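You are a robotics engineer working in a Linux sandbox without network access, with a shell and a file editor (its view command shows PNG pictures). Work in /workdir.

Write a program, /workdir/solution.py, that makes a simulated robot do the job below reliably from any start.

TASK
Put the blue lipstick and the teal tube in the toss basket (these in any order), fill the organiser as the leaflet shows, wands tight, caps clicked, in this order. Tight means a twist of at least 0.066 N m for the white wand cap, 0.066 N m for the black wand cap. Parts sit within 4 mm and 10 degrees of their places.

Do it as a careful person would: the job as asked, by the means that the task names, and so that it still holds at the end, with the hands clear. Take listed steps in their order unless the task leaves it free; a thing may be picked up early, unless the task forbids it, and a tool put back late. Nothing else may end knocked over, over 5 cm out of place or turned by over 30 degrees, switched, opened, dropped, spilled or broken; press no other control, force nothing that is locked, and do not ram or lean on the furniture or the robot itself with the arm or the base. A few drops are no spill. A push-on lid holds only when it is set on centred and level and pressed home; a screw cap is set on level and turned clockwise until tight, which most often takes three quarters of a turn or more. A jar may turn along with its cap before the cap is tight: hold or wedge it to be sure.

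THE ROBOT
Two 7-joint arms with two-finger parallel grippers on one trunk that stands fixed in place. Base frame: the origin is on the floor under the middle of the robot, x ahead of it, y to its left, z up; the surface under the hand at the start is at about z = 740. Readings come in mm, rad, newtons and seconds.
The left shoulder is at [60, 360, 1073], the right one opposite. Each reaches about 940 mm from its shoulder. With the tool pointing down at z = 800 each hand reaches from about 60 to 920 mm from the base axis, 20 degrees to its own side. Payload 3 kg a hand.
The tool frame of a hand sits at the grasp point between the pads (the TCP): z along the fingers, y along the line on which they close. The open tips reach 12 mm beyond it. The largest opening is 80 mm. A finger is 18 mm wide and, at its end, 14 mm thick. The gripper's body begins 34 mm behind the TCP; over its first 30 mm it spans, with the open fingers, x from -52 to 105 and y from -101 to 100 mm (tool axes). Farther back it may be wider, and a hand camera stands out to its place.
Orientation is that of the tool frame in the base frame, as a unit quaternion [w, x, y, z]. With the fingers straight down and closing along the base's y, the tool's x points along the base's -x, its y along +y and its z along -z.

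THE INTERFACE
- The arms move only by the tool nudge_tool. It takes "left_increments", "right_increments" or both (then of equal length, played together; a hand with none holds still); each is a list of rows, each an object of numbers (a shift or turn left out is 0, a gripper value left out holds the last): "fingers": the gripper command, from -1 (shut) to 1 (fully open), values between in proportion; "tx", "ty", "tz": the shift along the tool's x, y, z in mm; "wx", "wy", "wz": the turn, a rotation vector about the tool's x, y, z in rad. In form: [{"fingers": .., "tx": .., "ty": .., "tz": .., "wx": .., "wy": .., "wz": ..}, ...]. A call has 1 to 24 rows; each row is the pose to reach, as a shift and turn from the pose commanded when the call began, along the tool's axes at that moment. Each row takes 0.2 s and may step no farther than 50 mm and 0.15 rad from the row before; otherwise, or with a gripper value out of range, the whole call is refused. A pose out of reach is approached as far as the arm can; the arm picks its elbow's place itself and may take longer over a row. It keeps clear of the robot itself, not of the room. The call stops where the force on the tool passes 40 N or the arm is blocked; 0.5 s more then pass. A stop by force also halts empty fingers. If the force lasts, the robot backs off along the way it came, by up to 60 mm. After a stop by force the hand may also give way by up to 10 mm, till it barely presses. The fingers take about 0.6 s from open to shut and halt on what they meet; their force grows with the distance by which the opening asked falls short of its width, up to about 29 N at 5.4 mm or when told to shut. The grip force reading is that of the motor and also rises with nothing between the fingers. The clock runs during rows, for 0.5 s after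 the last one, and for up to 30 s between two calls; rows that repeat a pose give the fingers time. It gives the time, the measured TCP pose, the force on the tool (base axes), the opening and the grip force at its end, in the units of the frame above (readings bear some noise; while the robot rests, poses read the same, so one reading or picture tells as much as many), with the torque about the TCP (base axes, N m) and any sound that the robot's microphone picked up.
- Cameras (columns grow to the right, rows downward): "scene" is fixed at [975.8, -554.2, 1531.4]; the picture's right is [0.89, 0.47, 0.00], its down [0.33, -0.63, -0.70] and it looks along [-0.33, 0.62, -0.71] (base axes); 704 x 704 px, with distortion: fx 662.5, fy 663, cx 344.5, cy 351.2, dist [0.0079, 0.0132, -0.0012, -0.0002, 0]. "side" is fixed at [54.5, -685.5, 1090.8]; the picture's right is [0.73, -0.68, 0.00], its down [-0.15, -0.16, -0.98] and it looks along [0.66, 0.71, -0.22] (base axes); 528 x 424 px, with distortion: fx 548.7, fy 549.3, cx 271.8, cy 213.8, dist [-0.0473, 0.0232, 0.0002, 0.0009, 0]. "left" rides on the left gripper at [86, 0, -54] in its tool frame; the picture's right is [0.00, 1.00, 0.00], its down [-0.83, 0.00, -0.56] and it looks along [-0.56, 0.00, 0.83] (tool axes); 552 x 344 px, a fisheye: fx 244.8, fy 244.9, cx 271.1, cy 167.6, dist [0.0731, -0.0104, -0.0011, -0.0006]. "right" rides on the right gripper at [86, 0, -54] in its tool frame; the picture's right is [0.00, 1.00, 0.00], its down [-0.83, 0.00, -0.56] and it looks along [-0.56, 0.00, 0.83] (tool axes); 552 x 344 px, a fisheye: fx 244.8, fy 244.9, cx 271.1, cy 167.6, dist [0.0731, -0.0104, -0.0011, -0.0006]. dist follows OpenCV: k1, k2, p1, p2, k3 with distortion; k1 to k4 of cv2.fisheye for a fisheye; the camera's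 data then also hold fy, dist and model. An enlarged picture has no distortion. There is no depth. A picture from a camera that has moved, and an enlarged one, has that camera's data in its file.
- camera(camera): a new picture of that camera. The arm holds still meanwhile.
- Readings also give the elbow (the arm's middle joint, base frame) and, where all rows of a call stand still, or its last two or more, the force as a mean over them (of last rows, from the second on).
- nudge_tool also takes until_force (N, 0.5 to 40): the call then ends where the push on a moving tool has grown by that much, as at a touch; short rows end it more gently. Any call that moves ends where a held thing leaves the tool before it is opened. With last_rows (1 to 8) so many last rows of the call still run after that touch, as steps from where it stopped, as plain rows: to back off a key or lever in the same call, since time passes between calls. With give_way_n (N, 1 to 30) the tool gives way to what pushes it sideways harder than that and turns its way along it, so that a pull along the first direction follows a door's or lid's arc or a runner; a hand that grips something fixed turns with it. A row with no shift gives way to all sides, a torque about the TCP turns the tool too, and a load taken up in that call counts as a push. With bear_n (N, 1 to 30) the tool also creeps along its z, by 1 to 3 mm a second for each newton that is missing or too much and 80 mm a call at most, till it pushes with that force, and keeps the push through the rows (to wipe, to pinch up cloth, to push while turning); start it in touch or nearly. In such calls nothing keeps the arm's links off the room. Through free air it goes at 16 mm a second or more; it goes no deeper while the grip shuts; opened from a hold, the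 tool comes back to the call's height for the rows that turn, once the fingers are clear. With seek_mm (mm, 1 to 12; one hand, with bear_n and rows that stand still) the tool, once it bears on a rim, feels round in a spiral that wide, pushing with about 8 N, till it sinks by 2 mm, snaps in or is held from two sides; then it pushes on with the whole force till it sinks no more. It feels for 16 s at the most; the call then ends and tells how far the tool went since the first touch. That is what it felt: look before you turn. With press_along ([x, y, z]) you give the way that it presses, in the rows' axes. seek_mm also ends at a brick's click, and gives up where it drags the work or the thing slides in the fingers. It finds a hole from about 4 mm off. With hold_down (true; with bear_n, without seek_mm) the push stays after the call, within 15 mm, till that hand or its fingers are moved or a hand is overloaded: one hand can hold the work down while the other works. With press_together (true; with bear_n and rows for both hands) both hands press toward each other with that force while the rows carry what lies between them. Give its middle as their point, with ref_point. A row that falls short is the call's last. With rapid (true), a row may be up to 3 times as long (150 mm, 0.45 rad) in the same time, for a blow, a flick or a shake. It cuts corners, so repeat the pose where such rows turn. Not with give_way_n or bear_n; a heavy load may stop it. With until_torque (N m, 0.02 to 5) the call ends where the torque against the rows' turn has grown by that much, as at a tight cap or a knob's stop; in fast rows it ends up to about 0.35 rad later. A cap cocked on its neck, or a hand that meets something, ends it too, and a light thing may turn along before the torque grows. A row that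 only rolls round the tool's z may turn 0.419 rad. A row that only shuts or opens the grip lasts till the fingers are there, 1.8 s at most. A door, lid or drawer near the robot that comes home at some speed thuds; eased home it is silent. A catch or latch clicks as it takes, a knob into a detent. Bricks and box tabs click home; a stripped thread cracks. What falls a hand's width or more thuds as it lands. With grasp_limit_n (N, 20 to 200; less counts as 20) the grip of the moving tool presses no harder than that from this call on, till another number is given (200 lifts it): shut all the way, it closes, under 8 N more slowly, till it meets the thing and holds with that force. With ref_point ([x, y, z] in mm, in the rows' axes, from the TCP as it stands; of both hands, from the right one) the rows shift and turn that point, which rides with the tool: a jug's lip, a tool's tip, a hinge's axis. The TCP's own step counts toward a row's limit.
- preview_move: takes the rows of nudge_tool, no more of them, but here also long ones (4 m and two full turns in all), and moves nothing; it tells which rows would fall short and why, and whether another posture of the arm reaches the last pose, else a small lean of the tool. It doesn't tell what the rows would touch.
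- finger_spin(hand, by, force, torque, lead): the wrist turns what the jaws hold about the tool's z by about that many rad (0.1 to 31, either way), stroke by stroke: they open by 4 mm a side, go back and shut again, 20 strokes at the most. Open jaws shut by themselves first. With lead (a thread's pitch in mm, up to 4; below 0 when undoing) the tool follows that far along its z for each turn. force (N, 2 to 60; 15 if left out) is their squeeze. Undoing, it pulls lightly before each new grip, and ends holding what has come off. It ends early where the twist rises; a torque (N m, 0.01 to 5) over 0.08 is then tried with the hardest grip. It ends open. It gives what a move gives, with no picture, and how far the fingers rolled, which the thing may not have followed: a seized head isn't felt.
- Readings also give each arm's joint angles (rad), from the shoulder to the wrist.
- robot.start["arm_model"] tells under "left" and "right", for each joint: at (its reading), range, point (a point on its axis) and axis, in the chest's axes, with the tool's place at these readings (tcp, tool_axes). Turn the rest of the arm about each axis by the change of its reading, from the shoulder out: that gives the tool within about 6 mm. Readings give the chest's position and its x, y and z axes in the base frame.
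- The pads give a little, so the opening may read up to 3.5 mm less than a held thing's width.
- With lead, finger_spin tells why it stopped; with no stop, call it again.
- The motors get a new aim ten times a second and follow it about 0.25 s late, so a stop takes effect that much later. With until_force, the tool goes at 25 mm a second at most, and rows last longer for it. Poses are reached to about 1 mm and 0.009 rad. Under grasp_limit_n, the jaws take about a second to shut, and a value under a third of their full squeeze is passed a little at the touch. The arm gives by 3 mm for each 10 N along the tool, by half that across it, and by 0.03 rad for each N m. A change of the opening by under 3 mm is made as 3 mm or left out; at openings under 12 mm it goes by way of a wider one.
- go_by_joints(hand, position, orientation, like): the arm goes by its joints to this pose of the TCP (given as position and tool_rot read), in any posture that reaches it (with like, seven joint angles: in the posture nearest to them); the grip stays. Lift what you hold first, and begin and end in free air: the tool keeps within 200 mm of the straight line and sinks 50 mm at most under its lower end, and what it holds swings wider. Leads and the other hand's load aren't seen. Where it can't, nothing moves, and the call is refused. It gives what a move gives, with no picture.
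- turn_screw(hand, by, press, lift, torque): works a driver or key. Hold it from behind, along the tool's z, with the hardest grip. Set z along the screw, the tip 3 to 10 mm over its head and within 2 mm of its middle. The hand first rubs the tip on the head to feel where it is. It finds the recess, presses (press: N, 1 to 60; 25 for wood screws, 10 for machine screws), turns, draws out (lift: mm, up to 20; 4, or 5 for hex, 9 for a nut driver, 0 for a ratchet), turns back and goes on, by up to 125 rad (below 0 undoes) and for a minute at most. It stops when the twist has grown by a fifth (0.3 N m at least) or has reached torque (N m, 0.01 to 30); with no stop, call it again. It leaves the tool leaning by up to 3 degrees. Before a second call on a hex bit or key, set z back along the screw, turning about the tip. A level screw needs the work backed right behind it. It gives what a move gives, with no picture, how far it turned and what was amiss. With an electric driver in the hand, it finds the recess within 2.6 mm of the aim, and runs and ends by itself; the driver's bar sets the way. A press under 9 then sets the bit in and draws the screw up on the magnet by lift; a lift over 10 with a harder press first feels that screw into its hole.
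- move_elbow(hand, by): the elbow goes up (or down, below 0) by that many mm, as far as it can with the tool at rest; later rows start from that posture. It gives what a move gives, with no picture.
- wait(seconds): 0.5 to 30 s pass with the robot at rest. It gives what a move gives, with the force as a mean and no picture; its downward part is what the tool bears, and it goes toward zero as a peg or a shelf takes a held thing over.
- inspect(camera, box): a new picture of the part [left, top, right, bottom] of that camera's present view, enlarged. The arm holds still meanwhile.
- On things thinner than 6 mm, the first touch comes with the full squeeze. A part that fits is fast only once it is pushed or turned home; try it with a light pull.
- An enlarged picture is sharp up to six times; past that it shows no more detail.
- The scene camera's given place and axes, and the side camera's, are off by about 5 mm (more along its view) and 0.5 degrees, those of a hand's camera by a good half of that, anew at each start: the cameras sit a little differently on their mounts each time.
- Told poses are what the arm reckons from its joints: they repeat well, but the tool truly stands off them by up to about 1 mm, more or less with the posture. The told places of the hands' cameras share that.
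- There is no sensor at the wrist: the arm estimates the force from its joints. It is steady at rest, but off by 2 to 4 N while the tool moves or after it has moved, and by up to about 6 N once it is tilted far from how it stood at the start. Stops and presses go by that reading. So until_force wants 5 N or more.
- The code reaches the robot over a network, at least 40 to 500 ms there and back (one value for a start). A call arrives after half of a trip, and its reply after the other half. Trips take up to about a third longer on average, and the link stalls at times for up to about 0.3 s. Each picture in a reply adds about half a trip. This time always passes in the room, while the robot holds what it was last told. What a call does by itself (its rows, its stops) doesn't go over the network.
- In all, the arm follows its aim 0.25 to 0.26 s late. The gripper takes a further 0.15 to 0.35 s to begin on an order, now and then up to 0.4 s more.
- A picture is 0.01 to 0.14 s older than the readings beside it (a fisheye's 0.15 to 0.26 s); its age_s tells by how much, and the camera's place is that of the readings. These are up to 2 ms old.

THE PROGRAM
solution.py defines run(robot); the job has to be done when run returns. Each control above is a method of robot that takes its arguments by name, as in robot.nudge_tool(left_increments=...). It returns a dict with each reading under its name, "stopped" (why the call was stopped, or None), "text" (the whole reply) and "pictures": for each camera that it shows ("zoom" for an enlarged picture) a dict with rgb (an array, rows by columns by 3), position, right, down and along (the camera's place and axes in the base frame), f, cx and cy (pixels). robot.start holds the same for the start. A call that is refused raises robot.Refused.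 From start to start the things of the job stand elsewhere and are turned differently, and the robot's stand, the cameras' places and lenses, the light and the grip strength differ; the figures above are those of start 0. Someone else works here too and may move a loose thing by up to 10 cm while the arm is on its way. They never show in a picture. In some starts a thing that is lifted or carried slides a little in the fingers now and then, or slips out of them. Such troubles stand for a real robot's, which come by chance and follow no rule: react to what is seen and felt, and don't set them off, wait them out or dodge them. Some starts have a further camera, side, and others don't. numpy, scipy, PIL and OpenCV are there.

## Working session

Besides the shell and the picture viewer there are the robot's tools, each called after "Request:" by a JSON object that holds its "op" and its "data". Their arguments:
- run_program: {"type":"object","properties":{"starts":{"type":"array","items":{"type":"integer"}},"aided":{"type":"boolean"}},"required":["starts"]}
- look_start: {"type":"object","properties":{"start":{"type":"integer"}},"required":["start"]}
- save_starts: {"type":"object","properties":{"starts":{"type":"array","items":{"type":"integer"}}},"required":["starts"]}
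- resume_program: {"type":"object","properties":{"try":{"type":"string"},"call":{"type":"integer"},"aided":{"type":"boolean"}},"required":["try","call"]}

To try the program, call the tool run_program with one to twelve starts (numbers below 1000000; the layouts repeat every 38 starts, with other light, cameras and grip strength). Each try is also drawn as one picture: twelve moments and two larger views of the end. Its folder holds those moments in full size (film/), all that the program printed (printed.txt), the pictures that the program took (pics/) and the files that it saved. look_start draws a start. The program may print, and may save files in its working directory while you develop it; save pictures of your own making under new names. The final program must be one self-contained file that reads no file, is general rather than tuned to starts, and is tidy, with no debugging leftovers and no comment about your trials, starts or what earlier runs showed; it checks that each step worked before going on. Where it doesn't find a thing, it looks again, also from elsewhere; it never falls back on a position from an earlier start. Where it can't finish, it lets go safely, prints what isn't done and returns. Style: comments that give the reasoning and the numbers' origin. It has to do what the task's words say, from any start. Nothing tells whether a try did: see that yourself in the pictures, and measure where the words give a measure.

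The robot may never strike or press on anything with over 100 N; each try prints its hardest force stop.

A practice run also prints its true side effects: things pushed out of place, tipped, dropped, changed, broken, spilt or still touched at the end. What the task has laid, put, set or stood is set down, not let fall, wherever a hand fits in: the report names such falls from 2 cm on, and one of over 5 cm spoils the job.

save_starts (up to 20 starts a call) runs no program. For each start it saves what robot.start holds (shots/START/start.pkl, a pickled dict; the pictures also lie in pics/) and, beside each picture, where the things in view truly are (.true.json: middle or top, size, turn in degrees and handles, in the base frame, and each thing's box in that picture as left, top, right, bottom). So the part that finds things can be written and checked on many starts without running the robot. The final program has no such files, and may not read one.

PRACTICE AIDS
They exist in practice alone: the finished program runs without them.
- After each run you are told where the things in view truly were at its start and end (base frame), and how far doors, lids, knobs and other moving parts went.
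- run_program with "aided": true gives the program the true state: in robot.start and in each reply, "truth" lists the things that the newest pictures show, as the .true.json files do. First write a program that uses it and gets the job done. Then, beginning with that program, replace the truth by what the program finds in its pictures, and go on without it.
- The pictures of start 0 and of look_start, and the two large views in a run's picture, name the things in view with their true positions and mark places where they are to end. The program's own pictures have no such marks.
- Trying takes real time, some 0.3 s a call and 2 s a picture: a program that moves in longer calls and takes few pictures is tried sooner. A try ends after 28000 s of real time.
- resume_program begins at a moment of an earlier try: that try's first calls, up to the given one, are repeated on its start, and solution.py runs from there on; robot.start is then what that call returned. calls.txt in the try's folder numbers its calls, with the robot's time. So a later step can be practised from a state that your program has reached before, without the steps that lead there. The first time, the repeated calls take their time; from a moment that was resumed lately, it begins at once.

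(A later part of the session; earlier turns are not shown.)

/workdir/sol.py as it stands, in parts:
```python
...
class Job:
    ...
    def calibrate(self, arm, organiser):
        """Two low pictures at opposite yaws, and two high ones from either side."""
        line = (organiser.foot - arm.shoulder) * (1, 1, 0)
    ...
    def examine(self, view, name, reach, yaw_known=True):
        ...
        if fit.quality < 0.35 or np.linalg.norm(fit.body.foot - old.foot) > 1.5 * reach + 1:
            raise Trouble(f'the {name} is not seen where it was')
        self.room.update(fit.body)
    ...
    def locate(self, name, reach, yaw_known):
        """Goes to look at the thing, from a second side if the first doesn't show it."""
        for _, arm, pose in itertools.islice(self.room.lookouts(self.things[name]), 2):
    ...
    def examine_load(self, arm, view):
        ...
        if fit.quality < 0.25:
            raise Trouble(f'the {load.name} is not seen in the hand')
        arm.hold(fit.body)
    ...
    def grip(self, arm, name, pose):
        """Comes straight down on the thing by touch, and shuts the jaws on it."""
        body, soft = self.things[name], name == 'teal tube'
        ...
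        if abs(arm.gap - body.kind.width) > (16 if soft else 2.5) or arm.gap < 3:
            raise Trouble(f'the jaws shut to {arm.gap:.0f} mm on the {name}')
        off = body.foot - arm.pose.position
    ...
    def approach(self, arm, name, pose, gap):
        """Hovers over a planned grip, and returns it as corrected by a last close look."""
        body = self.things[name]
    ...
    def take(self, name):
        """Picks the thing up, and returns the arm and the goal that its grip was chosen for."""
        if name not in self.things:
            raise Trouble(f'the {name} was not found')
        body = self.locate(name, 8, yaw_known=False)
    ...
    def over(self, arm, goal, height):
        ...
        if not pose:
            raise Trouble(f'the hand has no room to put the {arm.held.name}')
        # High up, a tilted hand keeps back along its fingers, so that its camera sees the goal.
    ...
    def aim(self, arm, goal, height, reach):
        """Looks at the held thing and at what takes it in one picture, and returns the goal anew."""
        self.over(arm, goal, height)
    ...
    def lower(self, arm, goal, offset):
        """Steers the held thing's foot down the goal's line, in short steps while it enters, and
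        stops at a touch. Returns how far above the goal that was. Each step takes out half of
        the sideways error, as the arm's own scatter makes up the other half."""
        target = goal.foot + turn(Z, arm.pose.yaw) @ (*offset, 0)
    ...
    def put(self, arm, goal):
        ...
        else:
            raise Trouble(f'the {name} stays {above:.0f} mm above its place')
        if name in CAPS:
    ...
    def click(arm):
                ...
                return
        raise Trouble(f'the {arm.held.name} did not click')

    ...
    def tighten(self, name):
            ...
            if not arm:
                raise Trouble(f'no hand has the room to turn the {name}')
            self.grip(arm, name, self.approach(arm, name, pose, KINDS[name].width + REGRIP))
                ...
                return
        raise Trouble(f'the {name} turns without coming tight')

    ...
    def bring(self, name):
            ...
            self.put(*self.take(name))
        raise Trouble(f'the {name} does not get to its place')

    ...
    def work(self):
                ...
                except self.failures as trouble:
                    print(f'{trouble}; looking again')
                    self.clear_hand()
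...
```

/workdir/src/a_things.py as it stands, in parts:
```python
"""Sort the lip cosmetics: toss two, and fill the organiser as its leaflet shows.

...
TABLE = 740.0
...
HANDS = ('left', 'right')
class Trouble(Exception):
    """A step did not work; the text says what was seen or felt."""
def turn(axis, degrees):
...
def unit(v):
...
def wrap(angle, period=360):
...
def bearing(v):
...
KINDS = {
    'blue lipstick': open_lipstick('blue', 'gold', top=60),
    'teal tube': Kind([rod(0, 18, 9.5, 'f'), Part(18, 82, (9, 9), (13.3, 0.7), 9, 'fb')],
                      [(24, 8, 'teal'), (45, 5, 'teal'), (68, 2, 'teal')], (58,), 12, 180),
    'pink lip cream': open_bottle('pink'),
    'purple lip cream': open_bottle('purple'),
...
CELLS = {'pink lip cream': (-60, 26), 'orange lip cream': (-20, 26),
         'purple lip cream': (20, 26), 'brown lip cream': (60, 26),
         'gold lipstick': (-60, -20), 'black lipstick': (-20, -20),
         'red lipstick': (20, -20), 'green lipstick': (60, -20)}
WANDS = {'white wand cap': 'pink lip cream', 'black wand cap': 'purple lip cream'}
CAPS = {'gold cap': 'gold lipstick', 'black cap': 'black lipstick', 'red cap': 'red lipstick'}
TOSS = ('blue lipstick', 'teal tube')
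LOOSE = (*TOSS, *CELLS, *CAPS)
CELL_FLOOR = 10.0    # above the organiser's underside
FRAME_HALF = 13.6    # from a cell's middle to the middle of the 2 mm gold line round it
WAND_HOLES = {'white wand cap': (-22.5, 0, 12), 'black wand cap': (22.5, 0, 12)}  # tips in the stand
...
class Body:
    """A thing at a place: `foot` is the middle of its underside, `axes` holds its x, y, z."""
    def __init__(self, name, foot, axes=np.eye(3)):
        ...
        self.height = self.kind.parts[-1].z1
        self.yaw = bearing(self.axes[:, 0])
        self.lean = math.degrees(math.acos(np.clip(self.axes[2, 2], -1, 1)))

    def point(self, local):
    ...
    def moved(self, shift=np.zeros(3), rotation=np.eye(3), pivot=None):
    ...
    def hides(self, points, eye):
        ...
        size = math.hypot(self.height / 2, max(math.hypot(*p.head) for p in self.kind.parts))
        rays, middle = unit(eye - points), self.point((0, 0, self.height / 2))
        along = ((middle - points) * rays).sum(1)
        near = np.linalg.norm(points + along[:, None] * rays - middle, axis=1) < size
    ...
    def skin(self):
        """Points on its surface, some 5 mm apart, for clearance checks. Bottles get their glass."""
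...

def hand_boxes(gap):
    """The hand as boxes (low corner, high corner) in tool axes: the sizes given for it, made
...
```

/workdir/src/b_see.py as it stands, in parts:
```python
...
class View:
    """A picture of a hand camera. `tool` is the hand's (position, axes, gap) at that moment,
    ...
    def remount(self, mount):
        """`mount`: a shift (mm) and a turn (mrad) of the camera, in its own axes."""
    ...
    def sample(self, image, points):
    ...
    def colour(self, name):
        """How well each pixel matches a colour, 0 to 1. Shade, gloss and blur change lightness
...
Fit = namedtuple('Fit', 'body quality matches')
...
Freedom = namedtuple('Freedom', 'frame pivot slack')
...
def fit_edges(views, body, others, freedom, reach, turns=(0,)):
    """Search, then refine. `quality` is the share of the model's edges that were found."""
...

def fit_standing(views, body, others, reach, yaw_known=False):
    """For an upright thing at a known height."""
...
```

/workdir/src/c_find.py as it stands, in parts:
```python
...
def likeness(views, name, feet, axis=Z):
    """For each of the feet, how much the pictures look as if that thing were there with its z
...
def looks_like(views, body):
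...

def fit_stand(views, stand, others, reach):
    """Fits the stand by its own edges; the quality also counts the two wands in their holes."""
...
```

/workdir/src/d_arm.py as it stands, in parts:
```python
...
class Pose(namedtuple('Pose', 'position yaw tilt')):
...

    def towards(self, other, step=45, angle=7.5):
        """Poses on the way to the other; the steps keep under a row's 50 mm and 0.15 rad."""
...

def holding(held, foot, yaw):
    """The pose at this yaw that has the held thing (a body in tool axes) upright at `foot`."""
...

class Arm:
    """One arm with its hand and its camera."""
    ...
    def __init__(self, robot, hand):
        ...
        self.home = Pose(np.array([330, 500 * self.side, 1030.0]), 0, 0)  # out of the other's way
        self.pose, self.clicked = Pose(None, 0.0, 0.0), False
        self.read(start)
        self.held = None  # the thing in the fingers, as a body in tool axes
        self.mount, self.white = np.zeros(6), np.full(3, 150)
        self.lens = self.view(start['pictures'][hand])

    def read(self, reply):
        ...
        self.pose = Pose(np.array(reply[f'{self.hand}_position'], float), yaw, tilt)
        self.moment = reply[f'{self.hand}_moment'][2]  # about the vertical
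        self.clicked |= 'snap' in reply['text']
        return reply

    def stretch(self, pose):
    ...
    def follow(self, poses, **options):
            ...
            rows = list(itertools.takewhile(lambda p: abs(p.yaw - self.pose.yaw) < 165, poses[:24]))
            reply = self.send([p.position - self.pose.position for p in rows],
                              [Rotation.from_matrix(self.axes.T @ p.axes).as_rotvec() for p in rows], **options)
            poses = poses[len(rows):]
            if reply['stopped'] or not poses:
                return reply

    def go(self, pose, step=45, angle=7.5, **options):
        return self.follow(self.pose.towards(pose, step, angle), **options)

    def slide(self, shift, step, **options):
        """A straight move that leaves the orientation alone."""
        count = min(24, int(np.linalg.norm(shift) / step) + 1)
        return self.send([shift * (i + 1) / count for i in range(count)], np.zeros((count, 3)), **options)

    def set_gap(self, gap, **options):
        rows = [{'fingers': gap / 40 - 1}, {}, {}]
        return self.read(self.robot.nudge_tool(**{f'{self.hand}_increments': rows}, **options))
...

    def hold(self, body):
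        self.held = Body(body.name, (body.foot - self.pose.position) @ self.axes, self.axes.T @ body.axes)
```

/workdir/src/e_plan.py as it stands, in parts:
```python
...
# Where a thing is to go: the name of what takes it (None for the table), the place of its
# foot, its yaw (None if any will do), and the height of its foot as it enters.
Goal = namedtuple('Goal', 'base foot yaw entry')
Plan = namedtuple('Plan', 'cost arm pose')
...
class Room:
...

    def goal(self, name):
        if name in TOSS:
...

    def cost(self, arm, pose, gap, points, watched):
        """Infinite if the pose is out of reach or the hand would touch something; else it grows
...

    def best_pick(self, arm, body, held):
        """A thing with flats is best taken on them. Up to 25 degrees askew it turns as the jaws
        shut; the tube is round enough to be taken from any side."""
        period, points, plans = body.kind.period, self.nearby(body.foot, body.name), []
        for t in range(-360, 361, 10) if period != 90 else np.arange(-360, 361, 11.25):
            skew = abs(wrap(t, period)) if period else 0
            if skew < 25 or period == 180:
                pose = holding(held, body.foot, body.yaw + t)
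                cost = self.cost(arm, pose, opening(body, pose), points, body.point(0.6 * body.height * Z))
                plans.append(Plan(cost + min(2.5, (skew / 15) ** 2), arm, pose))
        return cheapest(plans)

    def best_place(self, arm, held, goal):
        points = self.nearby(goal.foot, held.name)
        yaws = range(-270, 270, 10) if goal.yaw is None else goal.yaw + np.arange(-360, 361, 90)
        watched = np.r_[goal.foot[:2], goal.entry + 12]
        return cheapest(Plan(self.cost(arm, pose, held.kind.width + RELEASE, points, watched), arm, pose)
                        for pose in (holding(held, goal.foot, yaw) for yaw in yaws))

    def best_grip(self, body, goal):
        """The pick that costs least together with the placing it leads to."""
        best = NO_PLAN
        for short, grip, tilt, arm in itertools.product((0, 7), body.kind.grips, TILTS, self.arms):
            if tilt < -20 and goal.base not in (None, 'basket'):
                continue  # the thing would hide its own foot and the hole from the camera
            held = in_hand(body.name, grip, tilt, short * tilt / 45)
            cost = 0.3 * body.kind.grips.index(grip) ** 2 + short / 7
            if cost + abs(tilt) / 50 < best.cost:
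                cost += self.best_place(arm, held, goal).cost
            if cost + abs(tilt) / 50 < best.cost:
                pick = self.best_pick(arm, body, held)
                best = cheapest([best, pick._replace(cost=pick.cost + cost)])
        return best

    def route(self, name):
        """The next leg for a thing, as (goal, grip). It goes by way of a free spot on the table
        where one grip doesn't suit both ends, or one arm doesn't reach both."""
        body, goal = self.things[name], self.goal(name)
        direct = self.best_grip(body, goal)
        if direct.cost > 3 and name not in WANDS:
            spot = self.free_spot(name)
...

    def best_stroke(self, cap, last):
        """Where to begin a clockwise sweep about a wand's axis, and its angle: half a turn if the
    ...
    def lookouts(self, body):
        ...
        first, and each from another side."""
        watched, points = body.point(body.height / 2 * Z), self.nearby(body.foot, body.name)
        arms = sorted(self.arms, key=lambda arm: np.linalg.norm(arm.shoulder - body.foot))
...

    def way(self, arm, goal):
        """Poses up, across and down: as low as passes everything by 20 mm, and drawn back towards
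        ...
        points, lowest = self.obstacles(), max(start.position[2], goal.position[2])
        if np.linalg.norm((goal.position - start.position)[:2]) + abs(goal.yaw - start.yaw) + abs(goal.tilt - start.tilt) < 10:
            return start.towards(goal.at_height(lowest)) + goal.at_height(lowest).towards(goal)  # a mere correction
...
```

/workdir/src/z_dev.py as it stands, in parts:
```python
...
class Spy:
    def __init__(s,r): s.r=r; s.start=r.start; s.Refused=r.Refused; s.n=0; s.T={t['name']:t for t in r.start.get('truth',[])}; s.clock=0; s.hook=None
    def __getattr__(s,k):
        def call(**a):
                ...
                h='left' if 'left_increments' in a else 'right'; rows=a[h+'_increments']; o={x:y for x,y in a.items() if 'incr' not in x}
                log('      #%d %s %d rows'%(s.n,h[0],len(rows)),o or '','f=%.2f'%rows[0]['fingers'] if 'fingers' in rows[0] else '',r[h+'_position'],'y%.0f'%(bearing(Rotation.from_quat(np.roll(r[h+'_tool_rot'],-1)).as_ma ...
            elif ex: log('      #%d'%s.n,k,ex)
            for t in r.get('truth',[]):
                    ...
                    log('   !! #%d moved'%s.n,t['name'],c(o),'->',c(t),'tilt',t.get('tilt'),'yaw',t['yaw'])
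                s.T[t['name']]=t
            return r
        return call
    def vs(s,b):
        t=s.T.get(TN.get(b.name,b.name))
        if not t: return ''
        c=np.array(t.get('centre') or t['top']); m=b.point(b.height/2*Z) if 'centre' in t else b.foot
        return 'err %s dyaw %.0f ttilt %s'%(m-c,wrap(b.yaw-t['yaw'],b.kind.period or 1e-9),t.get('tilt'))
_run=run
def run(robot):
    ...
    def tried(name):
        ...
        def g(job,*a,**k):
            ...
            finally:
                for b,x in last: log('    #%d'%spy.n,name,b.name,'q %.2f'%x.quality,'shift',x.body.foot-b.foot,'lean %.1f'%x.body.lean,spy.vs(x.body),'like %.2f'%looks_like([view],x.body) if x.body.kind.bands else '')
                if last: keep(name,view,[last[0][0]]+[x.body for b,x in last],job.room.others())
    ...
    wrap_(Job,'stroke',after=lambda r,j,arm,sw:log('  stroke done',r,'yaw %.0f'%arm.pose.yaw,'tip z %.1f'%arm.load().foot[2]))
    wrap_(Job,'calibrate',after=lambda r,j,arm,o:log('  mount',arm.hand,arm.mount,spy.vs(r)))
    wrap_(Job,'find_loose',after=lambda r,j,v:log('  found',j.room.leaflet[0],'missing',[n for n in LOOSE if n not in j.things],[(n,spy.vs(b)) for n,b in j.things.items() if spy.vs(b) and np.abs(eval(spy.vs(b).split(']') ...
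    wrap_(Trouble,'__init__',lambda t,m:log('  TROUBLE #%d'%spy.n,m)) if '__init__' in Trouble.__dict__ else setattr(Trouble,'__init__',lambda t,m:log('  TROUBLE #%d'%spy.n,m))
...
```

```bash
cd /workdir && python - <<'EOF'
def sub(path,a,b):
    s=open(path).read(); assert s.count(a)==1,(path,s.count(a),a); open(path,'w').write(s.replace(a,b))
def between(path,a,b,new):
    s=open(path).read(); i=s.index(a); j=s.index(b,i) if b else len(s); open(path,'w').write(s[:i]+new+s[j:])
A,B,C,D,E,F=['src/'+n for n in ('a_things.py','b_see.py','c_find.py','d_arm.py','e_plan.py','f_job.py')]
# ---- things
sub(A,'''        self.yaw = bearing(self.axes[:, 0])
        self.lean = math.degrees(math.acos(np.clip(self.axes[2, 2], -1, 1)))
''','''        self.lying = bool(self.axes[2, 2] < 0.5)
        self.yaw = bearing(self.axes[:, 2 if self.lying else 0])  # of a lying thing: from its foot to its head
        self.middle = self.point(self.height / 2 * Z)
''')
sub(A,"unit(eye - points), self.point((0, 0, self.height / 2))\n        along = ((middle - points)","XX")
sub(A,"        rays, middle = XX * rays).sum(1)\n        near = np.linalg.norm(points + along[:, None] * rays - middle, axis=1) < size",
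      "        rays = unit(eye - points)\n        along = ((self.middle - points) * rays).sum(1)\n        near = np.linalg.norm(points + along[:, None] * rays - self.middle, axis=1) < size")
sub(A,'''def hand_boxes(gap):''','''def resting(name, foot, yaw, lying=False):
    return Body(name, foot, turn(Z, yaw) @ turn(Y, 90 * lying))


def hand_boxes(gap):''')
sub(A,"FRAME_HALF = 13.6 ","GIRTH = 9.7          # the height of a lying thing's axis: all are 19 to 20 across\nFRAME_HALF = 13.6 ")
# ---- see
between(B,"def fit_standing(",None,'''def fit_resting(views, body, others, reach, yaw_known=False):
    """For a thing that stands or lies at a known height."""
    period = body.kind.period
    if body.lying:
        turns = range(-4, 5, 4) if yaw_known else range(-16, 17, 4)
    else:
        turns = (0,) if not period else (-4, 0, 4) if yaw_known else range(0, period, 9)
    slack = (20, 20, 0.001, 0.001, 0.001, 20 if len(turns) > 1 else 0.001)
    return fit_edges(views, body, others, Freedom(np.eye(3), body.middle, slack), reach, turns)
''')
for p in (C,F):
    s=open(p).read(); open(p,'w').write(s.replace('fit_standing','fit_resting'))
sub(C,'''def fit_stand(views''','''def find_lying(views, name, places):
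    """The likeliest ways, as (score, body), in which the thing lies across one of the places."""
    found, middle = [], np.mean([band[0] for band in KINDS[name].bands])
    for yaw in range(0, 360, 10):
        axis = turn(Z, yaw) @ X
        feet = places + GIRTH * Z - middle * axis
        score = likeness(views, name, feet, axis)
        found.append((score.max(), resting(name, feet[score.argmax()], yaw, lying=True)))
    return sorted(found, key=lambda f: -f[0])


def area_in_basket(view, name, basket):
    """How many square mm of the basket's floor show the thing's colour."""
    floor = basket.point([(x, y, 12) for x in range(-56, 57, 2) for y in range(-33, 34, 2)])
    return 4 * (view.sample(view.colour(KINDS[name].bands[0][2]) * view.usable, floor) > 0.3).sum()


def fit_stand(views''')
# ---- arm
between(D,"def holding(","class Arm:",'''def holding(held, foot, yaw, lying=False):
    """The pose at this yaw that has the held thing (a body in tool axes) upright, or lying, at `foot`."""
    up = held.axes[:, 2]
    pose = Pose(foot, yaw, math.degrees(math.atan2(-up[0], -up[2])) - 90 * lying)
    return pose.shifted(-pose.axes @ held.foot)


def in_hand(name, grip, tilt, ahead=0.0):
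    """A thing in tool axes, held at the height `grip` so that it is upright at that tilt. The pads
    reach past the TCP, so a tilted hand can also take a thing whose axis is a little `ahead`."""
    axes = Pose(None, 0, tilt).axes.T
    return Body(name, axes @ (ahead * X - grip * Z), axes)


''')
sub(D,'''        self.pose, self.clicked = Pose(None, 0.0, 0.0), False
        self.read(start)
        self.held = None  # the thing in the fingers, as a body in tool axes
''','''        self.pose, self.clicked = Pose(None, 0.0, 0.0), False
        self.held = None  # the thing in the fingers, as a body in tool axes
        self.read(start)
        self.first_joints = self.joints
''')
sub(D,'''        self.moment = reply[f'{self.hand}_moment'][2]  # about the vertical
        self.clicked |= 'snap' in reply['text']
        return reply
''','''        self.joints = [float(angle) for angle in reply[f'{self.hand}_joint angles']]
        self.force, self.moment = reply[f'{self.hand}_ft_force'][2], reply[f'{self.hand}_moment'][2]  # both vertical
        self.clicked |= 'snap' in reply['text']
        if self.held and (self.gap < 2 or 'left the tool' in (reply['stopped'] or '')):
            name, self.held = self.held.name, None
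            raise Trouble(f'the {name} slipped out of the fingers')
        return reply

    def winding(self):
        """Over many moves the elbow wanders sideways: the arm's lengthwise joints wind up (rad)."""
        return max(abs(self.joints[2]), abs(self.joints[4]))

    def unwind(self):
        """At home, where the hand is free to swing, it takes up a posture like its first."""
        *xyz, w = Rotation.from_matrix(self.home.axes).as_quat().tolist()
        return self.read(self.robot.go_by_joints(hand=self.hand, position=self.home.position.tolist(),
                                                 orientation=[w, *xyz], like=self.first_joints))
''')
sub(D,'''            reply = self.send([p.position - self.pose.position for p in rows],
                              [Rotation.from_matrix(self.axes.T @ p.axes).as_rotvec() for p in rows], **options)
            poses = poses[len(rows):]
            if reply['stopped'] or not poses:
                return reply
''','''            reply = self.send([p.position - self.pose.position for p in rows],
                              [Rotation.from_matrix(self.axes.T @ p.axes).as_rotvec() for p in rows], **options)
            if reply['stopped']:
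                raise Trouble(f"a move was stopped: {reply['stopped']}")
            if self.pose.apart(rows[-1]) > 6:
                self.settle()
                if self.pose.apart(rows[-1]) > 6:
                    raise Trouble(f'the {self.hand} arm fell short of a pose')
            poses = poses[len(rows):]
            if not poses:
                return
''')
sub(D,"        return self.follow(self.pose.towards(pose, step, angle), **options)","        self.follow(self.pose.towards(pose, step, angle), **options)")
sub(D,'''    def towards(self, other''','''    def apart(self, other):
        """In mm, with a degree counted as one."""
        return np.linalg.norm(other.position - self.position) + math.hypot(other.yaw - self.yaw, other.tilt - self.tilt)

    def towards(self, other''')
sub(D,'''    def set_gap(self, gap, **options):
        rows = [{'fingers': gap / 40 - 1}, {}, {}]''','''    def rise_to(self, z):
        if self.slide(max(z - self.pose.position[2], 1) * Z, 10)['stopped']:
            raise Trouble(f'the {self.hand} hand is held back')

    def set_gap(self, gap, **options):
        rows = [{'fingers': min(gap, 80) / 40 - 1}, {}, {}]''')
sub(D,'''    def hold(self, body):''','''    def grasp(self, body):
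        """Notes a thing that the jaws have shut on; they centre it and turn it square to them."""
        axes = Pose(None, 0, self.pose.tilt + 90 * body.lying).axes.T
        self.held = Body(body.name, (body.foot - self.pose.position) @ self.axes * (1, 0, 1), axes)

    def hold(self, body):''')
# ---- plan
sub(E,'''# foot, its yaw (None if any will do), and the height of its foot as it enters.
Goal = namedtuple('Goal', 'base foot yaw entry')''','''# foot, its yaw (None if any will do), the height of its foot as it enters, and whether it lies.
Goal = namedtuple('Goal', 'base foot yaw entry lying', defaults=[False])''')
between(E,"    def goal(self, name):","    def cost(",'''    def goal(self, name, base):
        body = self.things[base]
        top = body.foot[2] + body.height
        if base == 'basket':
            return Goal(base, body.point((48 * TOSS.index(name) - 24, 0, 2)), None, top)
        if base == 'stand':
            return Goal(base, body.point(WAND_HOLES[name]), body.yaw, top)
        if base == 'organiser':
            return Goal(base, body.point((*CELLS[name], CELL_FLOOR)), body.yaw if KINDS[name].period else None, top)
        if name in WANDS:  # square to the row, so that the jaws later open between the rows
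            return Goal(base, body.point(SEAT * Z), self.things['organiser'].yaw, top)
        case, sleeve, _ = body.kind.parts
        return Goal(base, body.point(case.z1 * Z), None, body.foot[2] + sleeve.z1)

''')
between(E,"    def best_pick(","    def best_stroke(",'''    def best_pick(self, arm, body, held):
        """A thing with flats is best taken on them. Up to 25 degrees askew it turns as the jaws
        shut; the tube is round enough to be taken from any side."""
        period, points, plans = 360 if body.lying else body.kind.period, self.nearby(body.foot, body.name), []
        for t in np.arange(-360, 361, {90: 11.25, 360: 360}.get(period, 10)):
            skew = abs(wrap(t, period)) if period else 0
            if skew < 25 or period == 180:
                pose = holding(held, body.foot, body.yaw + t, body.lying)
                cost = self.cost(arm, pose, opening(body, pose), points, body.point(0.6 * body.height * Z))
                plans.append(Plan(cost + min(2.5, (skew / 15) ** 2), arm, pose))
        return cheapest(plans)

    def best_place(self, arm, held, goal):
        points = self.nearby(goal.foot, held.name)
        yaws = range(-270, 270, 10) if goal.yaw is None else goal.yaw + np.arange(-360, 361, 360 if goal.lying else 90)
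        watched = np.r_[goal.foot[:2], goal.entry + 12]
        return cheapest(Plan(self.cost(arm, pose, held.kind.width + RELEASE, points, watched), arm, pose)
                        for pose in (holding(held, goal.foot, yaw, goal.lying) for yaw in yaws))

    @staticmethod
    def ways_to_hold(body, goal):
        """As (cost, the thing in tool axes). A lying thing is righted by swinging the hand from one
        side of the vertical to the other; `ahead` keeps the fingertips off the table then."""
        for rank, grip in enumerate(body.kind.grips):
            if goal.lying:
                yield from ((rank, in_hand(body.name, grip - 10, 90 + tilt, 5)) for tilt in (0, 10, -10))
            elif body.lying:
                yield from ((0.3 * rank ** 2, in_hand(body.name, grip, tilt, 8)) for tilt in (43, 40, 50))
            else:
                for ahead, tilt in itertools.product((0, 7), TILTS):
                    if tilt >= -20 or goal.base in (None, 'basket'):  # else it hides its own foot and the hole
                        yield 0.3 * rank ** 2 + ahead / 7, in_hand(body.name, grip, tilt, ahead * tilt / 45)

    def best_grip(self, body, goal):
        """The pick that costs least together with the placing it leads to."""
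        best = NO_PLAN
        for (cost, held), arm in itertools.product(sorted(self.ways_to_hold(body, goal), key=lambda w: w[0]), self.arms):
            if cost < best.cost:
                cost += self.best_place(arm, held, goal).cost
            if cost < best.cost:
                pick = self.best_pick(arm, body, held)
                best = cheapest([best, pick._replace(cost=pick.cost + cost)])
        return best

    def route(self, name):
        """The next leg for a thing, as (goal, grip). It goes by way of a resting place where one
        grip doesn't suit both ends, or one arm doesn't reach both. A thing that lies where it
        can't be righted is first laid elsewhere, with its head towards the robot."""
        body, goal = self.things[name], self.goal(name, BASES[name])
        direct = self.best_grip(body, goal)
        legs = [(direct.cost, goal, direct)]
        if direct.cost > 3:
            rest = self.resting_place(name)
            first = self.best_grip(body, rest)
            second = self.best_grip(resting(name, rest.foot, rest.yaw or 0), goal)
            legs.append((first.cost + second.cost + 1, rest, first))
        if body.lying and min(leg[0] for leg in legs) > 7:
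            spot = self.free_spot(name)
            turned = Goal(None, spot.foot + (20, 0, GIRTH), 180, TABLE, lying=True)
            first = self.best_grip(body, turned)
            legs.append((first.cost + 6, turned, first))
        cost, goal, plan = min(legs, key=lambda leg: leg[0])
        if cost == math.inf:
            raise Trouble(f'no hand has the room and the reach for the {name}')
        return goal, plan

''')
sub(E,'''    def way(self, arm, goal):''','''    def resting_place(self, name):
        return self.goal(name, 'stand') if name in WANDS else self.free_spot(name)

    def way(self, arm, goal):''')
sub(E,"watched, points = body.point(body.height / 2 * Z), self.nearby(body.foot, body.name)","watched, points = body.middle, self.nearby(body.foot, body.name)")
sub(E,"        if np.linalg.norm((goal.position - start.position)[:2]) + abs(goal.yaw - start.yaw) + abs(goal.tilt - start.tilt) < 10:","        if start.at_height(0).apart(goal.at_height(0)) < 10:")
sub(A,"CELL_FLOOR = 10.0 ","BASES = {**dict.fromkeys(TOSS, 'basket'), **dict.fromkeys(CELLS, 'organiser'), **WANDS, **CAPS}\nCELL_FLOOR = 10.0 ")
EOF
cat > src/f_job.py <<'EOF'


# ----------------------------------------------------------------------------- the job
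ORDER = (*TOSS, *list(CELLS)[:4], *WANDS, *list(CELLS)[4:], *CAPS)
# Where the hands look from, as (x, y, yaw) at 260 over the table. Between them they see every
# part of the table from several sides, and past the hand's own fingers.
SURVEY = {'left': ((470, 130, 0), (700, 130, 0), (750, 330, -90), (750, 330, 90), (700, 440, 0), (470, 440, 0)),
          'right': ((470, -270, 0), (700, -270, 0), (750, -150, -90), (750, -150, 90), (700, -30, 0), (470, -30, 0))}
TOUCH = 6    # N: the lightest touch that stands out of the force reading's noise
HIGH = 125   # a foot this far over the table passes over the filled organiser (111)
PITCH = 2.4  # of the wands' thread
# Where a thing catches on a rim it is tried beside that place: along the camera's sight first,
# since a picture tells that direction least well.
PROBES = ((0, 0), (0.8, 0), (-0.8, 0), (0, 0.8), (0, -0.8), (1.7, 0), (-1.7, 0), (2.6, 0), (-2.6, 0))


class Job:
    def __init__(self, robot):
        self.failures = Trouble, robot.Refused
        self.arms = [Arm(robot, hand) for hand in HANDS]
        self.active = self.arms[0]
        self.room = Room(self.arms)
        self.things = self.room.things
        self.surveys = 0
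        self.turned = dict.fromkeys(WANDS, 0.0)
        self.fastened = set()  # the wands that are tight and the caps that have clicked
        self.done = []

    # ------------------------------------------------------------------------- moving
    def park(self, arm):
        if arm.pose.apart(arm.home) > 20:
            arm.follow(self.room.way(arm, arm.home))

    def travel(self, arm, pose):
        """One arm works at a time, while the other waits at its home. An arm that has wound up is
        unwound first; with a load, only when it is about to run into its limits (2.86 rad)."""
        for other in self.arms:
            if other is not arm:
                self.park(other)
        self.active = arm
        if arm.winding() > (2.3 if arm.held else 1.3) and arm.pose.apart(pose) > 100:
            self.park(arm)
            arm.unwind()
        arm.follow(self.room.way(arm, pose))

    # ------------------------------------------------------------------------- finding
    def survey(self):
        """Pictures of the whole table, for each arm. Each survey is taken from other places."""
        shift = np.array(((0, 0), (-50, 55), (-25, -55))[self.surveys % 3])
        self.surveys += 1
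        views = []
        for arm in self.arms:
            arm.set_gap(80)
            taken = []
            for *place, yaw in SURVEY[arm.hand]:
                self.travel(arm, Pose(np.r_[place + shift, TABLE + 260], yaw, 0))
                taken.append(arm.look())
            arm.white = np.median([view.picture['rgb'][60:220:4, 100:450:4] for view in taken], (0, 1, 2))  # mostly table
            views.append([View(view.picture, view.tool, arm.white, arm.mount) for view in taken])
        return views

    def calibrate(self, arm, organiser):
        """Two low pictures at opposite yaws, and two high ones from either side."""
        line = (organiser.foot - arm.shoulder) * (1, 1, 0)
        over = organiser.foot - unit(line) * max(10, np.linalg.norm(line) - 730)
        views = []
        for yaw, aside, height in ((-70, 0, 200), (0, -70, 260), (0, 70, 260), (70, 0, 200)):
            self.travel(arm, Pose(over + aside * np.cross(Z, unit(line)) + height * Z, bearing(line) + yaw, 0))
            views.append(arm.zoom(organiser.skin, 8))
        arm.mount, organiser = calibrate(views, organiser)
        return facing_front(views, organiser)

    def find_everything(self):
        surveys = self.survey()
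        views, room = sum(surveys, []), self.room
        _, organiser = find_big(views, 'organiser', 'marble', 1)[0]
        for arm, taken in reversed(list(zip(self.arms, surveys))):
            organiser = self.calibrate(arm, organiser)
            for view in taken:
                view.remount(arm.mount)
        room.update(organiser)
        baskets = [fit_resting(nearest(views, body.foot), body, [], 9, yaw_known=True)
                   for _, body in find_big(views, 'basket', 'grey', 3)]
        room.update(max(baskets, key=lambda fit: fit.quality).body)
        room.update(find_stand(views, organiser.foot).body)
        for name in WANDS:
            self.things[name], room.bases[name] = wand_in(self.things['stand'], name), 'stand'
        room.leaflet = find_leaflet(views)
        room.sheet = leaflet_points(*room.leaflet)
        self.find_loose(views)

    def find_loose(self, views):
        """Finds anew all that is on the bare table: standing, or else lying."""
        room = self.room
        names = [name for name in ORDER if name not in room.bases]
        for name in names:
            room.forget(name)
        places = open_places(views, room.others(), room.leaflet)
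        for name, (score, body) in find_standing(views, [name for name in names if name not in WANDS], places).items():
            fit = fit_resting(nearest(views, body.foot), body, room.others(), 4)
            if score > 0.15:
                room.update(fit.body)
        for name in names:
            if name not in self.things:
                places = open_places(views, room.others(), room.leaflet)
                fits = [fit_resting(nearest(views, body.middle), body, room.others(), 5)
                        for score, body in find_lying(views, name, places)[:4] if score > 0.1]
                if fits:
                    room.update(max(fits, key=lambda fit: fit.quality * looks_like(views, fit.body)).body)
        room.clutter, room.clear = find_clutter(views, room.others(), room.leaflet)

    def examine(self, view, name, reach, yaw_known=True):
        """Fits a resting thing in a close picture, and notes its place."""
        old, load = self.things[name], [arm.load() for arm in self.arms if arm.held]
        fit = fit_resting([view], old, self.room.others(name) + load, reach, yaw_known)
        if fit.quality < 0.35 or np.linalg.norm(fit.body.middle - old.middle) > 1.5 * reach + 1:
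            raise Trouble(f'the {name} is not seen where it was')
        self.room.update(fit.body)
        return fit.body

    def locate(self, name, reach, yaw_known):
        """Goes to look at the thing, from a second side if the first doesn't show it."""
        for _, arm, pose in itertools.islice(self.room.lookouts(self.things[name]), 2):
            self.travel(arm, pose)
            with contextlib.suppress(Trouble):
                return self.examine(arm.zoom(self.things[name].skin, 30), name, reach, yaw_known)
        raise Trouble(f'the {name} is not seen where it was')

    def examine_load(self, arm, view):
        """The grip tells a held thing's place better than a picture does along the camera's sight.
        What it can't tell is how far the thing has slid down since, so that is searched for."""
        load, others = arm.load(), self.room.others()
        freedom = Freedom(load.axes[:, [0, 2, 1]], arm.pose.position, (0.15, 0.5, 0.3, 0.3, 0.3, 0.3))
        fits = {slide: fit_edges([view], load.moved(-slide * load.axes[:, 2]), others, freedom, 0.2) for slide in range(-6, 17)}
        fit = fits[max(fits, key=lambda slide: fits[slide].quality + 0.04 * (slide == 0))]
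        if fit.quality < 0.25:
            raise Trouble(f'the {load.name} is not seen in the hand')
        arm.hold(fit.body)

    # ------------------------------------------------------------------------- taking
    def approach(self, arm, name, pose, gap):
        """Hovers over a planned grip, and returns it as corrected by a last close look."""
        body = self.things[name]
        arm.set_gap(gap)
        self.travel(arm, pose.at_height(body.skin[:, 2].max() + 25))
        seen = self.examine(arm.zoom(body.skin, 15), name, 4)
        spin = wrap(seen.yaw - body.yaw)
        return Pose(seen.foot + turn(Z, spin) @ (pose.position - body.foot), pose.yaw + spin, pose.tilt)

    def grip(self, arm, name, pose):
        """Comes straight down on the thing by touch, and shuts the jaws on it."""
        body, soft = self.things[name], name == 'teal tube'
        arm.go(pose.at_height(arm.pose.position[2] - 2))
        arm.go(pose, step=5, until_force=TOUCH + 2)
        arm.set_gap(0, grasp_limit_n=20 if soft else 200)
        arm.settle()
        # The pads give a little, and the tube is as wide as it was taken.
        if abs(arm.gap - body.kind.width) > (16 if soft else 5 if body.lying else 2.5) or arm.gap < 3:
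            raise Trouble(f'the jaws shut to {arm.gap:.0f} mm on the {name}')
        arm.grasp(body)
        self.room.forget(name)

    def take(self, name):
        """Picks the thing up, and returns the arm and the goal that its grip was chosen for."""
        if name not in self.things:
            raise Trouble(f'the {name} was not found')
        body = self.locate(name, 8, yaw_known=False)
        goal, (_, arm, pose) = self.room.route(name)
        self.grip(arm, name, self.approach(arm, name, pose, opening(body, pose)))
        arm.rise_to(arm.pose.position[2] + (55 if name in WANDS else 20))  # gently off the table, or out of the stand
        return arm, goal

    # ------------------------------------------------------------------------- putting
    def over(self, arm, goal, height):
        """Brings the held thing over the goal as it is to rest, with its foot at that height."""
        pose = self.room.best_place(arm, arm.held, goal).pose
        if not pose:
            raise Trouble(f'the hand has no room to put the {arm.held.name}')
        # High up, a tilted hand keeps back along its fingers, so that its camera sees the goal.
        back = pose.axes[:, 2] / pose.axes[2, 2] if pose.tilt > 0 and height >= TABLE + HIGH else Z
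        self.travel(arm, pose.shifted((height - goal.foot[2]) * back))

    def aim(self, arm, goal, height, reach):
        """Looks at the held thing and at what takes it in one picture, and returns the goal anew."""
        self.over(arm, goal, height)
        framed = self.things[goal.base].skin if goal.base else goal.foot
        view = arm.zoom(np.vstack([arm.load().skin, framed]), 10 + 2 * reach)
        self.examine_load(arm, view)
        if not goal.base:
            return goal
        self.examine(view, goal.base, reach)
        return self.room.goal(arm.held.name, goal.base)

    def lower(self, arm, goal, offset):
        """Steers the held thing's foot down the goal's line, in short steps while it enters, and
        stops at a touch. Returns how far above the goal that was. Each step takes out half of
        the sideways error, as the arm's own scatter makes up the other half."""
        target, free = goal.foot + turn(Z, arm.pose.yaw) @ (*offset, 0), arm.force
        for step in range(20):
            left = target - arm.load().foot
            above = arm.load().foot[2] - goal.entry
            if goal.base in (None, 'basket') or above < -5:
                arm.slide((left[2] - 8) * Z, 3, until_force=TOUCH)
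                break
            reply = arm.slide(np.r_[left[:2] * (0.5 if step else 1), -max(2.5, above / 3)], 1.5, until_force=TOUCH)
            if reply['stopped'] or arm.force - free > TOUCH:  # a short call can end before its stop acts
                break
        return arm.load().foot[2] - goal.foot[2]

    def put(self, arm, goal):
        name, base = arm.held.name, self.things.get(goal.base)
        hover = 9 + (base.foot[2] + base.height if base else goal.foot[2] + 12)
        if base:
            goal = self.aim(arm, goal, TABLE + HIGH, 8)
        if goal.base != 'basket':
            goal = self.aim(arm, goal, hover, 3)
        self.over(arm, goal, hover)
        arm.clicked = False
        for offset in PROBES:
            above = self.lower(arm, goal, offset)
            if above < (8 if base else 30):  # every rim is 20 or more above its floor
                break
            arm.rise_to(arm.pose.position[2] + 6)
        else:
            raise Trouble(f'the {name} stays {above:.0f} mm above its place')
        if name in CAPS and base:
            self.click(arm)
        self.turned[name] = 0.0
        self.release(arm, goal)

    def click(self, arm):
        """Presses a cap home. Its catch takes under 24 N; 40 N would stop the arm."""
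        for force in (20, 28):
            if not arm.clicked:
                arm.slide(-14 * Z, 1.5, until_force=force)
        if not arm.clicked:
            raise Trouble(f'the {arm.held.name} did not click')
        self.fastened.add(arm.held.name)

    def release(self, arm, goal):
        """Lets go, draws the fingers straight up, and checks in a picture that the thing stays."""
        load, arm.held = arm.load(), None
        body = self.things[load.name] = resting(load.name, (*load.foot[:2], goal.foot[2]), load.yaw, goal.lying)
        if goal.base:
            self.room.bases[load.name] = goal.base
        arm.set_gap(arm.gap + 1 + RELEASE)
        arm.rise_to(body.skin[:, 2].max() + 28)
        if goal.base == 'basket':
            return self.check(load.name)
        try:
            self.examine(arm.zoom(body.skin, 15), load.name, 3)
        except Trouble:
            self.check(load.name)

    def check(self, name):
        """Makes sure that the thing is where it is believed to be, and forgets it if not."""
        try:
            if self.room.bases.get(name) != 'basket':
                return self.locate(name, 3, yaw_known=True)
            basket = self.things['basket']
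            for _, arm, pose in itertools.islice(self.room.lookouts(basket), 3):
                self.travel(arm, pose)
                if area_in_basket(arm.zoom(basket.skin), name, basket) > 60:  # a tenth of the smaller thing's side
                    return
            raise Trouble(f'the {name} is not seen in the basket')
        except Trouble:
            self.room.forget(name)
            raise

    # ------------------------------------------------------------------------- fastening
    def stroke(self, arm, sweep):
        """Turns the held cap clockwise by up to `sweep`, and tells whether it came tight. The twist
        read is off by 0.1 N m, so 0.2 twice over is asked for; the organiser stays put up to 0.5.
        The bottle has 18 degrees of play in its cell, and is turned back square afterwards."""
        start, foot, rest, signs = arm.pose, arm.load().foot, arm.moment, 0

        def roll(by, **options):
            angles = start.yaw - arm.pose.yaw + np.linspace(0, by, 7)
            poses = [holding(arm.held, foot - PITCH * angle / 360 * Z, start.yaw - angle) for angle in angles]
            return arm.relative(poses[0], poses[1:], **options)

        arm.slide(-0.7 * Z, 1)  # a light push, so that the thread takes
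        for _ in range(40):
            left = sweep - start.yaw + arm.pose.yaw
            if signs == 2 or (left < 2 and not signs):
                break
            reply = roll(4 if signs else min(18, left), until_torque=0.2)
            signs = signs + 1 if reply['stopped'] or arm.moment - rest > 0.25 else 0
        if signs:
            roll(-18)
        return signs == 2

    def tighten(self, name):
        """The thread takes a turn and a half. A stop long before that is tried with a new grip."""
        stops = 0
        while self.turned[name] < 1100:
            (_, arm, pose), sweep = self.room.best_stroke(self.things[name], self.active)
            if not arm:
                raise Trouble(f'no hand has the room to turn the {name}')
            self.grip(arm, name, self.approach(arm, name, pose, KINDS[name].width + REGRIP))
            yaw = arm.pose.yaw
            stops = stops + 1 if self.stroke(arm, sweep) else 0
            self.turned[name] += yaw - arm.pose.yaw
            seat = self.room.goal(name, WANDS[name])
            self.release(arm, seat._replace(foot=seat.foot - PITCH * min(self.turned[name] / 360, 1.5) * Z))
            if stops > (self.turned[name] < 450):
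                return self.fastened.add(name)
        raise Trouble(f'the {name} turns without coming tight')

    def press(self, name):
        """For a cap that came to sit on its lipstick without a click."""
        cap = self.things[name]
        _, arm, pose = self.room.best_grip(cap, self.room.goal(name, CAPS[name]))
        if not arm:
            raise Trouble(f'no hand has the room to press the {name}')
        self.grip(arm, name, self.approach(arm, name, pose, cap.kind.width + REGRIP))
        arm.clicked = False
        self.click(arm)
        self.release(arm, self.room.goal(name, CAPS[name]))

    # ------------------------------------------------------------------------- the whole
    def bring(self, name):
        for _ in range(4):
            if self.room.bases.get(name) == BASES[name]:
                break
            self.put(*self.take(name))
        else:
            raise Trouble(f'the {name} does not get to its place')
        if name in WANDS and name not in self.fastened:
            self.tighten(name)
        if name in CAPS and name not in self.fastened:
            self.press(name)

    def clear_hand(self):
        """Sets down what is held, and leaves the hand open above everything."""
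        arm = self.active
        with contextlib.suppress(Trouble):  # it may turn out here that the hand is empty
            arm.settle()
        if not arm.held:
            arm.set_gap(max(arm.gap + RELEASE, 24))
        arm.rise_to(TABLE + 200)
        if arm.held:
            self.put(arm, self.room.resting_place(arm.held.name))

    def recover(self, name):
        """After a mishap: a thing that is gone may have fallen into its place; else all is sought anew."""
        place = self.room.goal(name, BASES[name])
        near = np.linalg.norm((self.active.pose.position - place.foot)[:2]) < 90
        self.clear_hand()
        if name not in self.things and near:
            self.things[name], self.room.bases[name] = resting(name, place.foot, place.yaw or 0), place.base
            with contextlib.suppress(Trouble):
                return self.check(name)
        self.find_loose(sum(self.survey(), []))

    def work(self):
        self.find_everything()
        for name in ORDER:
            for attempt in range(5):
                try:
                    if attempt:
                        self.recover(name)
                    self.bring(name)
                    break
                except self.failures as trouble:
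                    print(f'{trouble}; looking again')
            else:
                raise Trouble(f'the {name} does not get to its place')
            self.done.append(name)
        for arm in self.arms:
            self.park(arm)


def run(robot):
    Job(robot).work()
EOF
python - <<'EOF'
s=open('/workdir/src/z_dev.py').read()
s=s.replace("""                for b,x in last: log(""","""                if name=='examine_load' and last:
                    log('    #%d'%spy.n,'slides',' '.join('%d'%(100*x.quality) for b,x in last)); l0=last[6]; A=job.active
                    if A.held: last[:]=[(l0[0],Fit(A.load(),max(x.quality for b,x in last),[]))]
                for b,x in last: log(""")
s=s.replace("'lean %.1f'%x.body.lean,","")
s=s.replace("[e[:70] for e in ex] or '')","'J %.1f %.1f %.1f %.1f e%d'%(*np.array(r[h+'_joint angles'])[[0,2,4,6]],r[h+'_elbow'][2]),[e[:70] for e in ex] or '')")
s=s.replace("            elif ex: log(","            elif k=='go_by_joints': log('  unwind #%d'%s.n,a['hand'],r[a['hand']+'_joint angles'],ex)\n            elif ex: log(")
s=s.replace("""                s.T[t['name']]=t
""","""                s.T[t['name']]=t
                for A in s.job.arms:
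                    if A.held and TN.get(A.held.name,A.held.name)==t['name'] and A.hand+'_position' in r:
                        R=Rotation.from_quat(np.roll(r[A.hand+'_tool_rot'],-1)).as_matrix(); p=(c(t)-r[A.hand+'_position'])@R
                        if s.inh and s.inh[0]==t['name'] and np.linalg.norm(p-s.inh[1])>2:
                            log('   ~~ #%d slid'%s.n,t['name'],(p-s.inh[1])@A.held.axes,'tilt',t.get('tilt'),'expected %.0f'%np.degrees(np.arccos(np.clip((R@A.held.axes)[2,2],-1,1))),'foot z %.0f'%(r[A.hand+'_position']+R@A.held.foot)[2],'held %.0fs'%(s.clock-s.inh[2])); s.inh=t['name'],p,s.inh[2]
                        elif not s.inh or s.inh[0]!=t['name']: s.inh=t['name'],p,s.clock
            if not any(A.held for A in s.job.arms): s.inh=None
""")
s=s.replace("s.hook=None","s.hook=None; s.inh=None")
s=s.replace("    wrap_(Job,'calibrate'","""    ab=G['area_in_basket']; G['area_in_basket']=lambda *a:(lambda r:(log('  basket area',a[1],r),r)[1])(ab(*a))
    def saveviews(r,j):
        if j.surveys>1:
            for v in sum(r,[]): keep('survey%d'%j.surveys,v,[],j.room.others())
    wrap_(Job,'survey',after=saveviews)
    wrap_(Job,'calibrate'""")
s=s.replace("[(n,spy.vs(b)) for n,b in j.things.items() if spy.vs(b) and np.abs(eval(spy.vs(b).split(']')[0][5:].strip().replace('  ',' ').replace('  ',' ').replace('  ',' ').replace(' ',',')+',')).max()>4]","[(n,b.lying,spy.vs(b)) for n,b in j.things.items() if spy.vs(b) and (b.lying or spy.err>4)]")
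s=s.replace("        return 'err %s","        s.err=np.abs(m-c).max()\n        return 'err %s")
s=s.replace("[n for n in LOOSE if n not in j.things]","[n for n in ORDER if n not in j.things]")
open('/workdir/src/z_dev.py','w').write(s)
EOF
python build.py z_dev.py && python -c "import solution" && python -m pyflakes solution.py 2>/dev/null | head; cat t15.py; cat t17.py | head -50
```

```text
from t17 import *
for s in map(int,sys.argv[1:]):
    room=setup(s); B=room.things; out='%2d|'%s; t0=time.time(); f=lambda q:'%s%d:%.1f'%(q.arm.hand[0],q.pose.tilt,q.cost) if q.arm else 'FAIL'
    for n in ORDER:
        g=room.goal(n)
        if n in B:
            p=room.best_grip(B[n],g)
            if p.cost>3.5:
                tag=f(p) if p.arm else ''
                if n not in WANDS:
                    sp=room.free_spot(n); p1=room.best_grip(B[n],sp); p2=room.best_grip(Body(n,sp.foot),g); tag+='>'+f(p1)+'+'+f(p2)
                    if p1.cost>3:
                        r0=setup(s); tag+=' early '+f(r0.best_grip(r0.things[n],sp))
                    elif p2.cost<3: tag=None
                if tag is not None: out+=' [%s %s]'%(n,tag)
        B[n]=Body(n,g.foot-(3.7*Z if n in WANDS else 0),B['organiser'].axes)
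    print(out,round(time.time()-t0),flush=True)
from off import *
from dev import start
class R:
    def __init__(s,st): s.start=st
LL=pickle.load(open('leaflets.pkl','rb'))
ORDER=[*TOSS,*list(CELLS)[:4],*WANDS,*list(CELLS)[4:],*CAPS]
def setup(s,upto=None):
    st=start(s); arms=[Arm(R(st),h) for h in HANDS]; T=truth(s); B=tbodies(T); room=Room(arms); room.things=B
    B['stand']=Body('stand',B['white wand cap'].point((22.5,0,-12)),B['white wand cap'].axes); B['black wand cap']=wand_in(B['stand'],'black wand cap')
    L=LL[s][s in(7,13,15,22,25,26,28)]; room.leaflet=L=(L[0],np.eye(3)); room.sheet=leaflet_points(*L); room.clear=table_grid(np.arange(370,700,10.),np.arange(-300,300,10.)).reshape(-1,3)
    for n in ORDER[:ORDER.index(upto) if upto else 0]: B[n]=Body(n,room.goal(n).foot-(3.7*Z if n in WANDS else 0),B['organiser'].axes)
    return room
def draw(room,c,title):
    im=np.full((400,400,3),255,np.uint8); px=lambda p:(int(200-(p[1]-c[1])*1.2),int(200-(p[0]-c[0])*1.2))
    P=room.obstacles()
    for p in P[np.argsort(P[:,2])]: cv2.circle(im,px(p),1,(int(max(0,255-(p[2]-740)*2.2)),0,int(min(255,(p[2]-740)*2.2))),-1)
    cv2.circle(im,px(c),20,(0,200,0),1); cv2.putText(im,title,(3,390),0,.45,(0,0,0)); return im
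if __name__=='__main__':
  ims=[]
  for s,i in((0,2),(2,11),(4,13),(7,4),(8,13),(16,2),(22,12),(23,1),(29,8),(34,4),(35,2),(36,14)):
    n=ORDER[i]; room=setup(s,n); b=room.things[n]; best=[]
    for grip in b.kind.grips:
      for tilt in (-20,-10,0,10,20,30,45):
        for yaw in (range(-180,180,5) if not b.kind.period else [wrap(b.yaw+t+k) for t in range(0,360,b.kind.period) for k in(-12,0,12)]):
            p=Pose(b.point(grip*Z),yaw,tilt); c=clearances(p,hand_boxes(b.kind.width+12),room.nearby(b.foot,n))
            st=min(a.stretch(p) for a in room.arms); rc=any(a.reaches(p._replace(yaw=yaw+k)) and a.reaches(p._replace(yaw=yaw+k).shifted(110*Z)) for a in room.arms for k in(-360,0,360))
            best.append((round(min(c[:6].min()+2,c[6:].min()),1),int(c.argmin()),grip,tilt,round(yaw),round(st),rc))
    best.sort(reverse=True); print(s,n,b.foot[:2].round(),'best',str(best[0]).replace('np.float64',''),'reachable',str([x for x in best if x[-1]][:1]).replace('np.float64',''))
    ims.append(draw(room,b.foot,'%d %s'%(s,n)))
  mont(ims,4,400)
```

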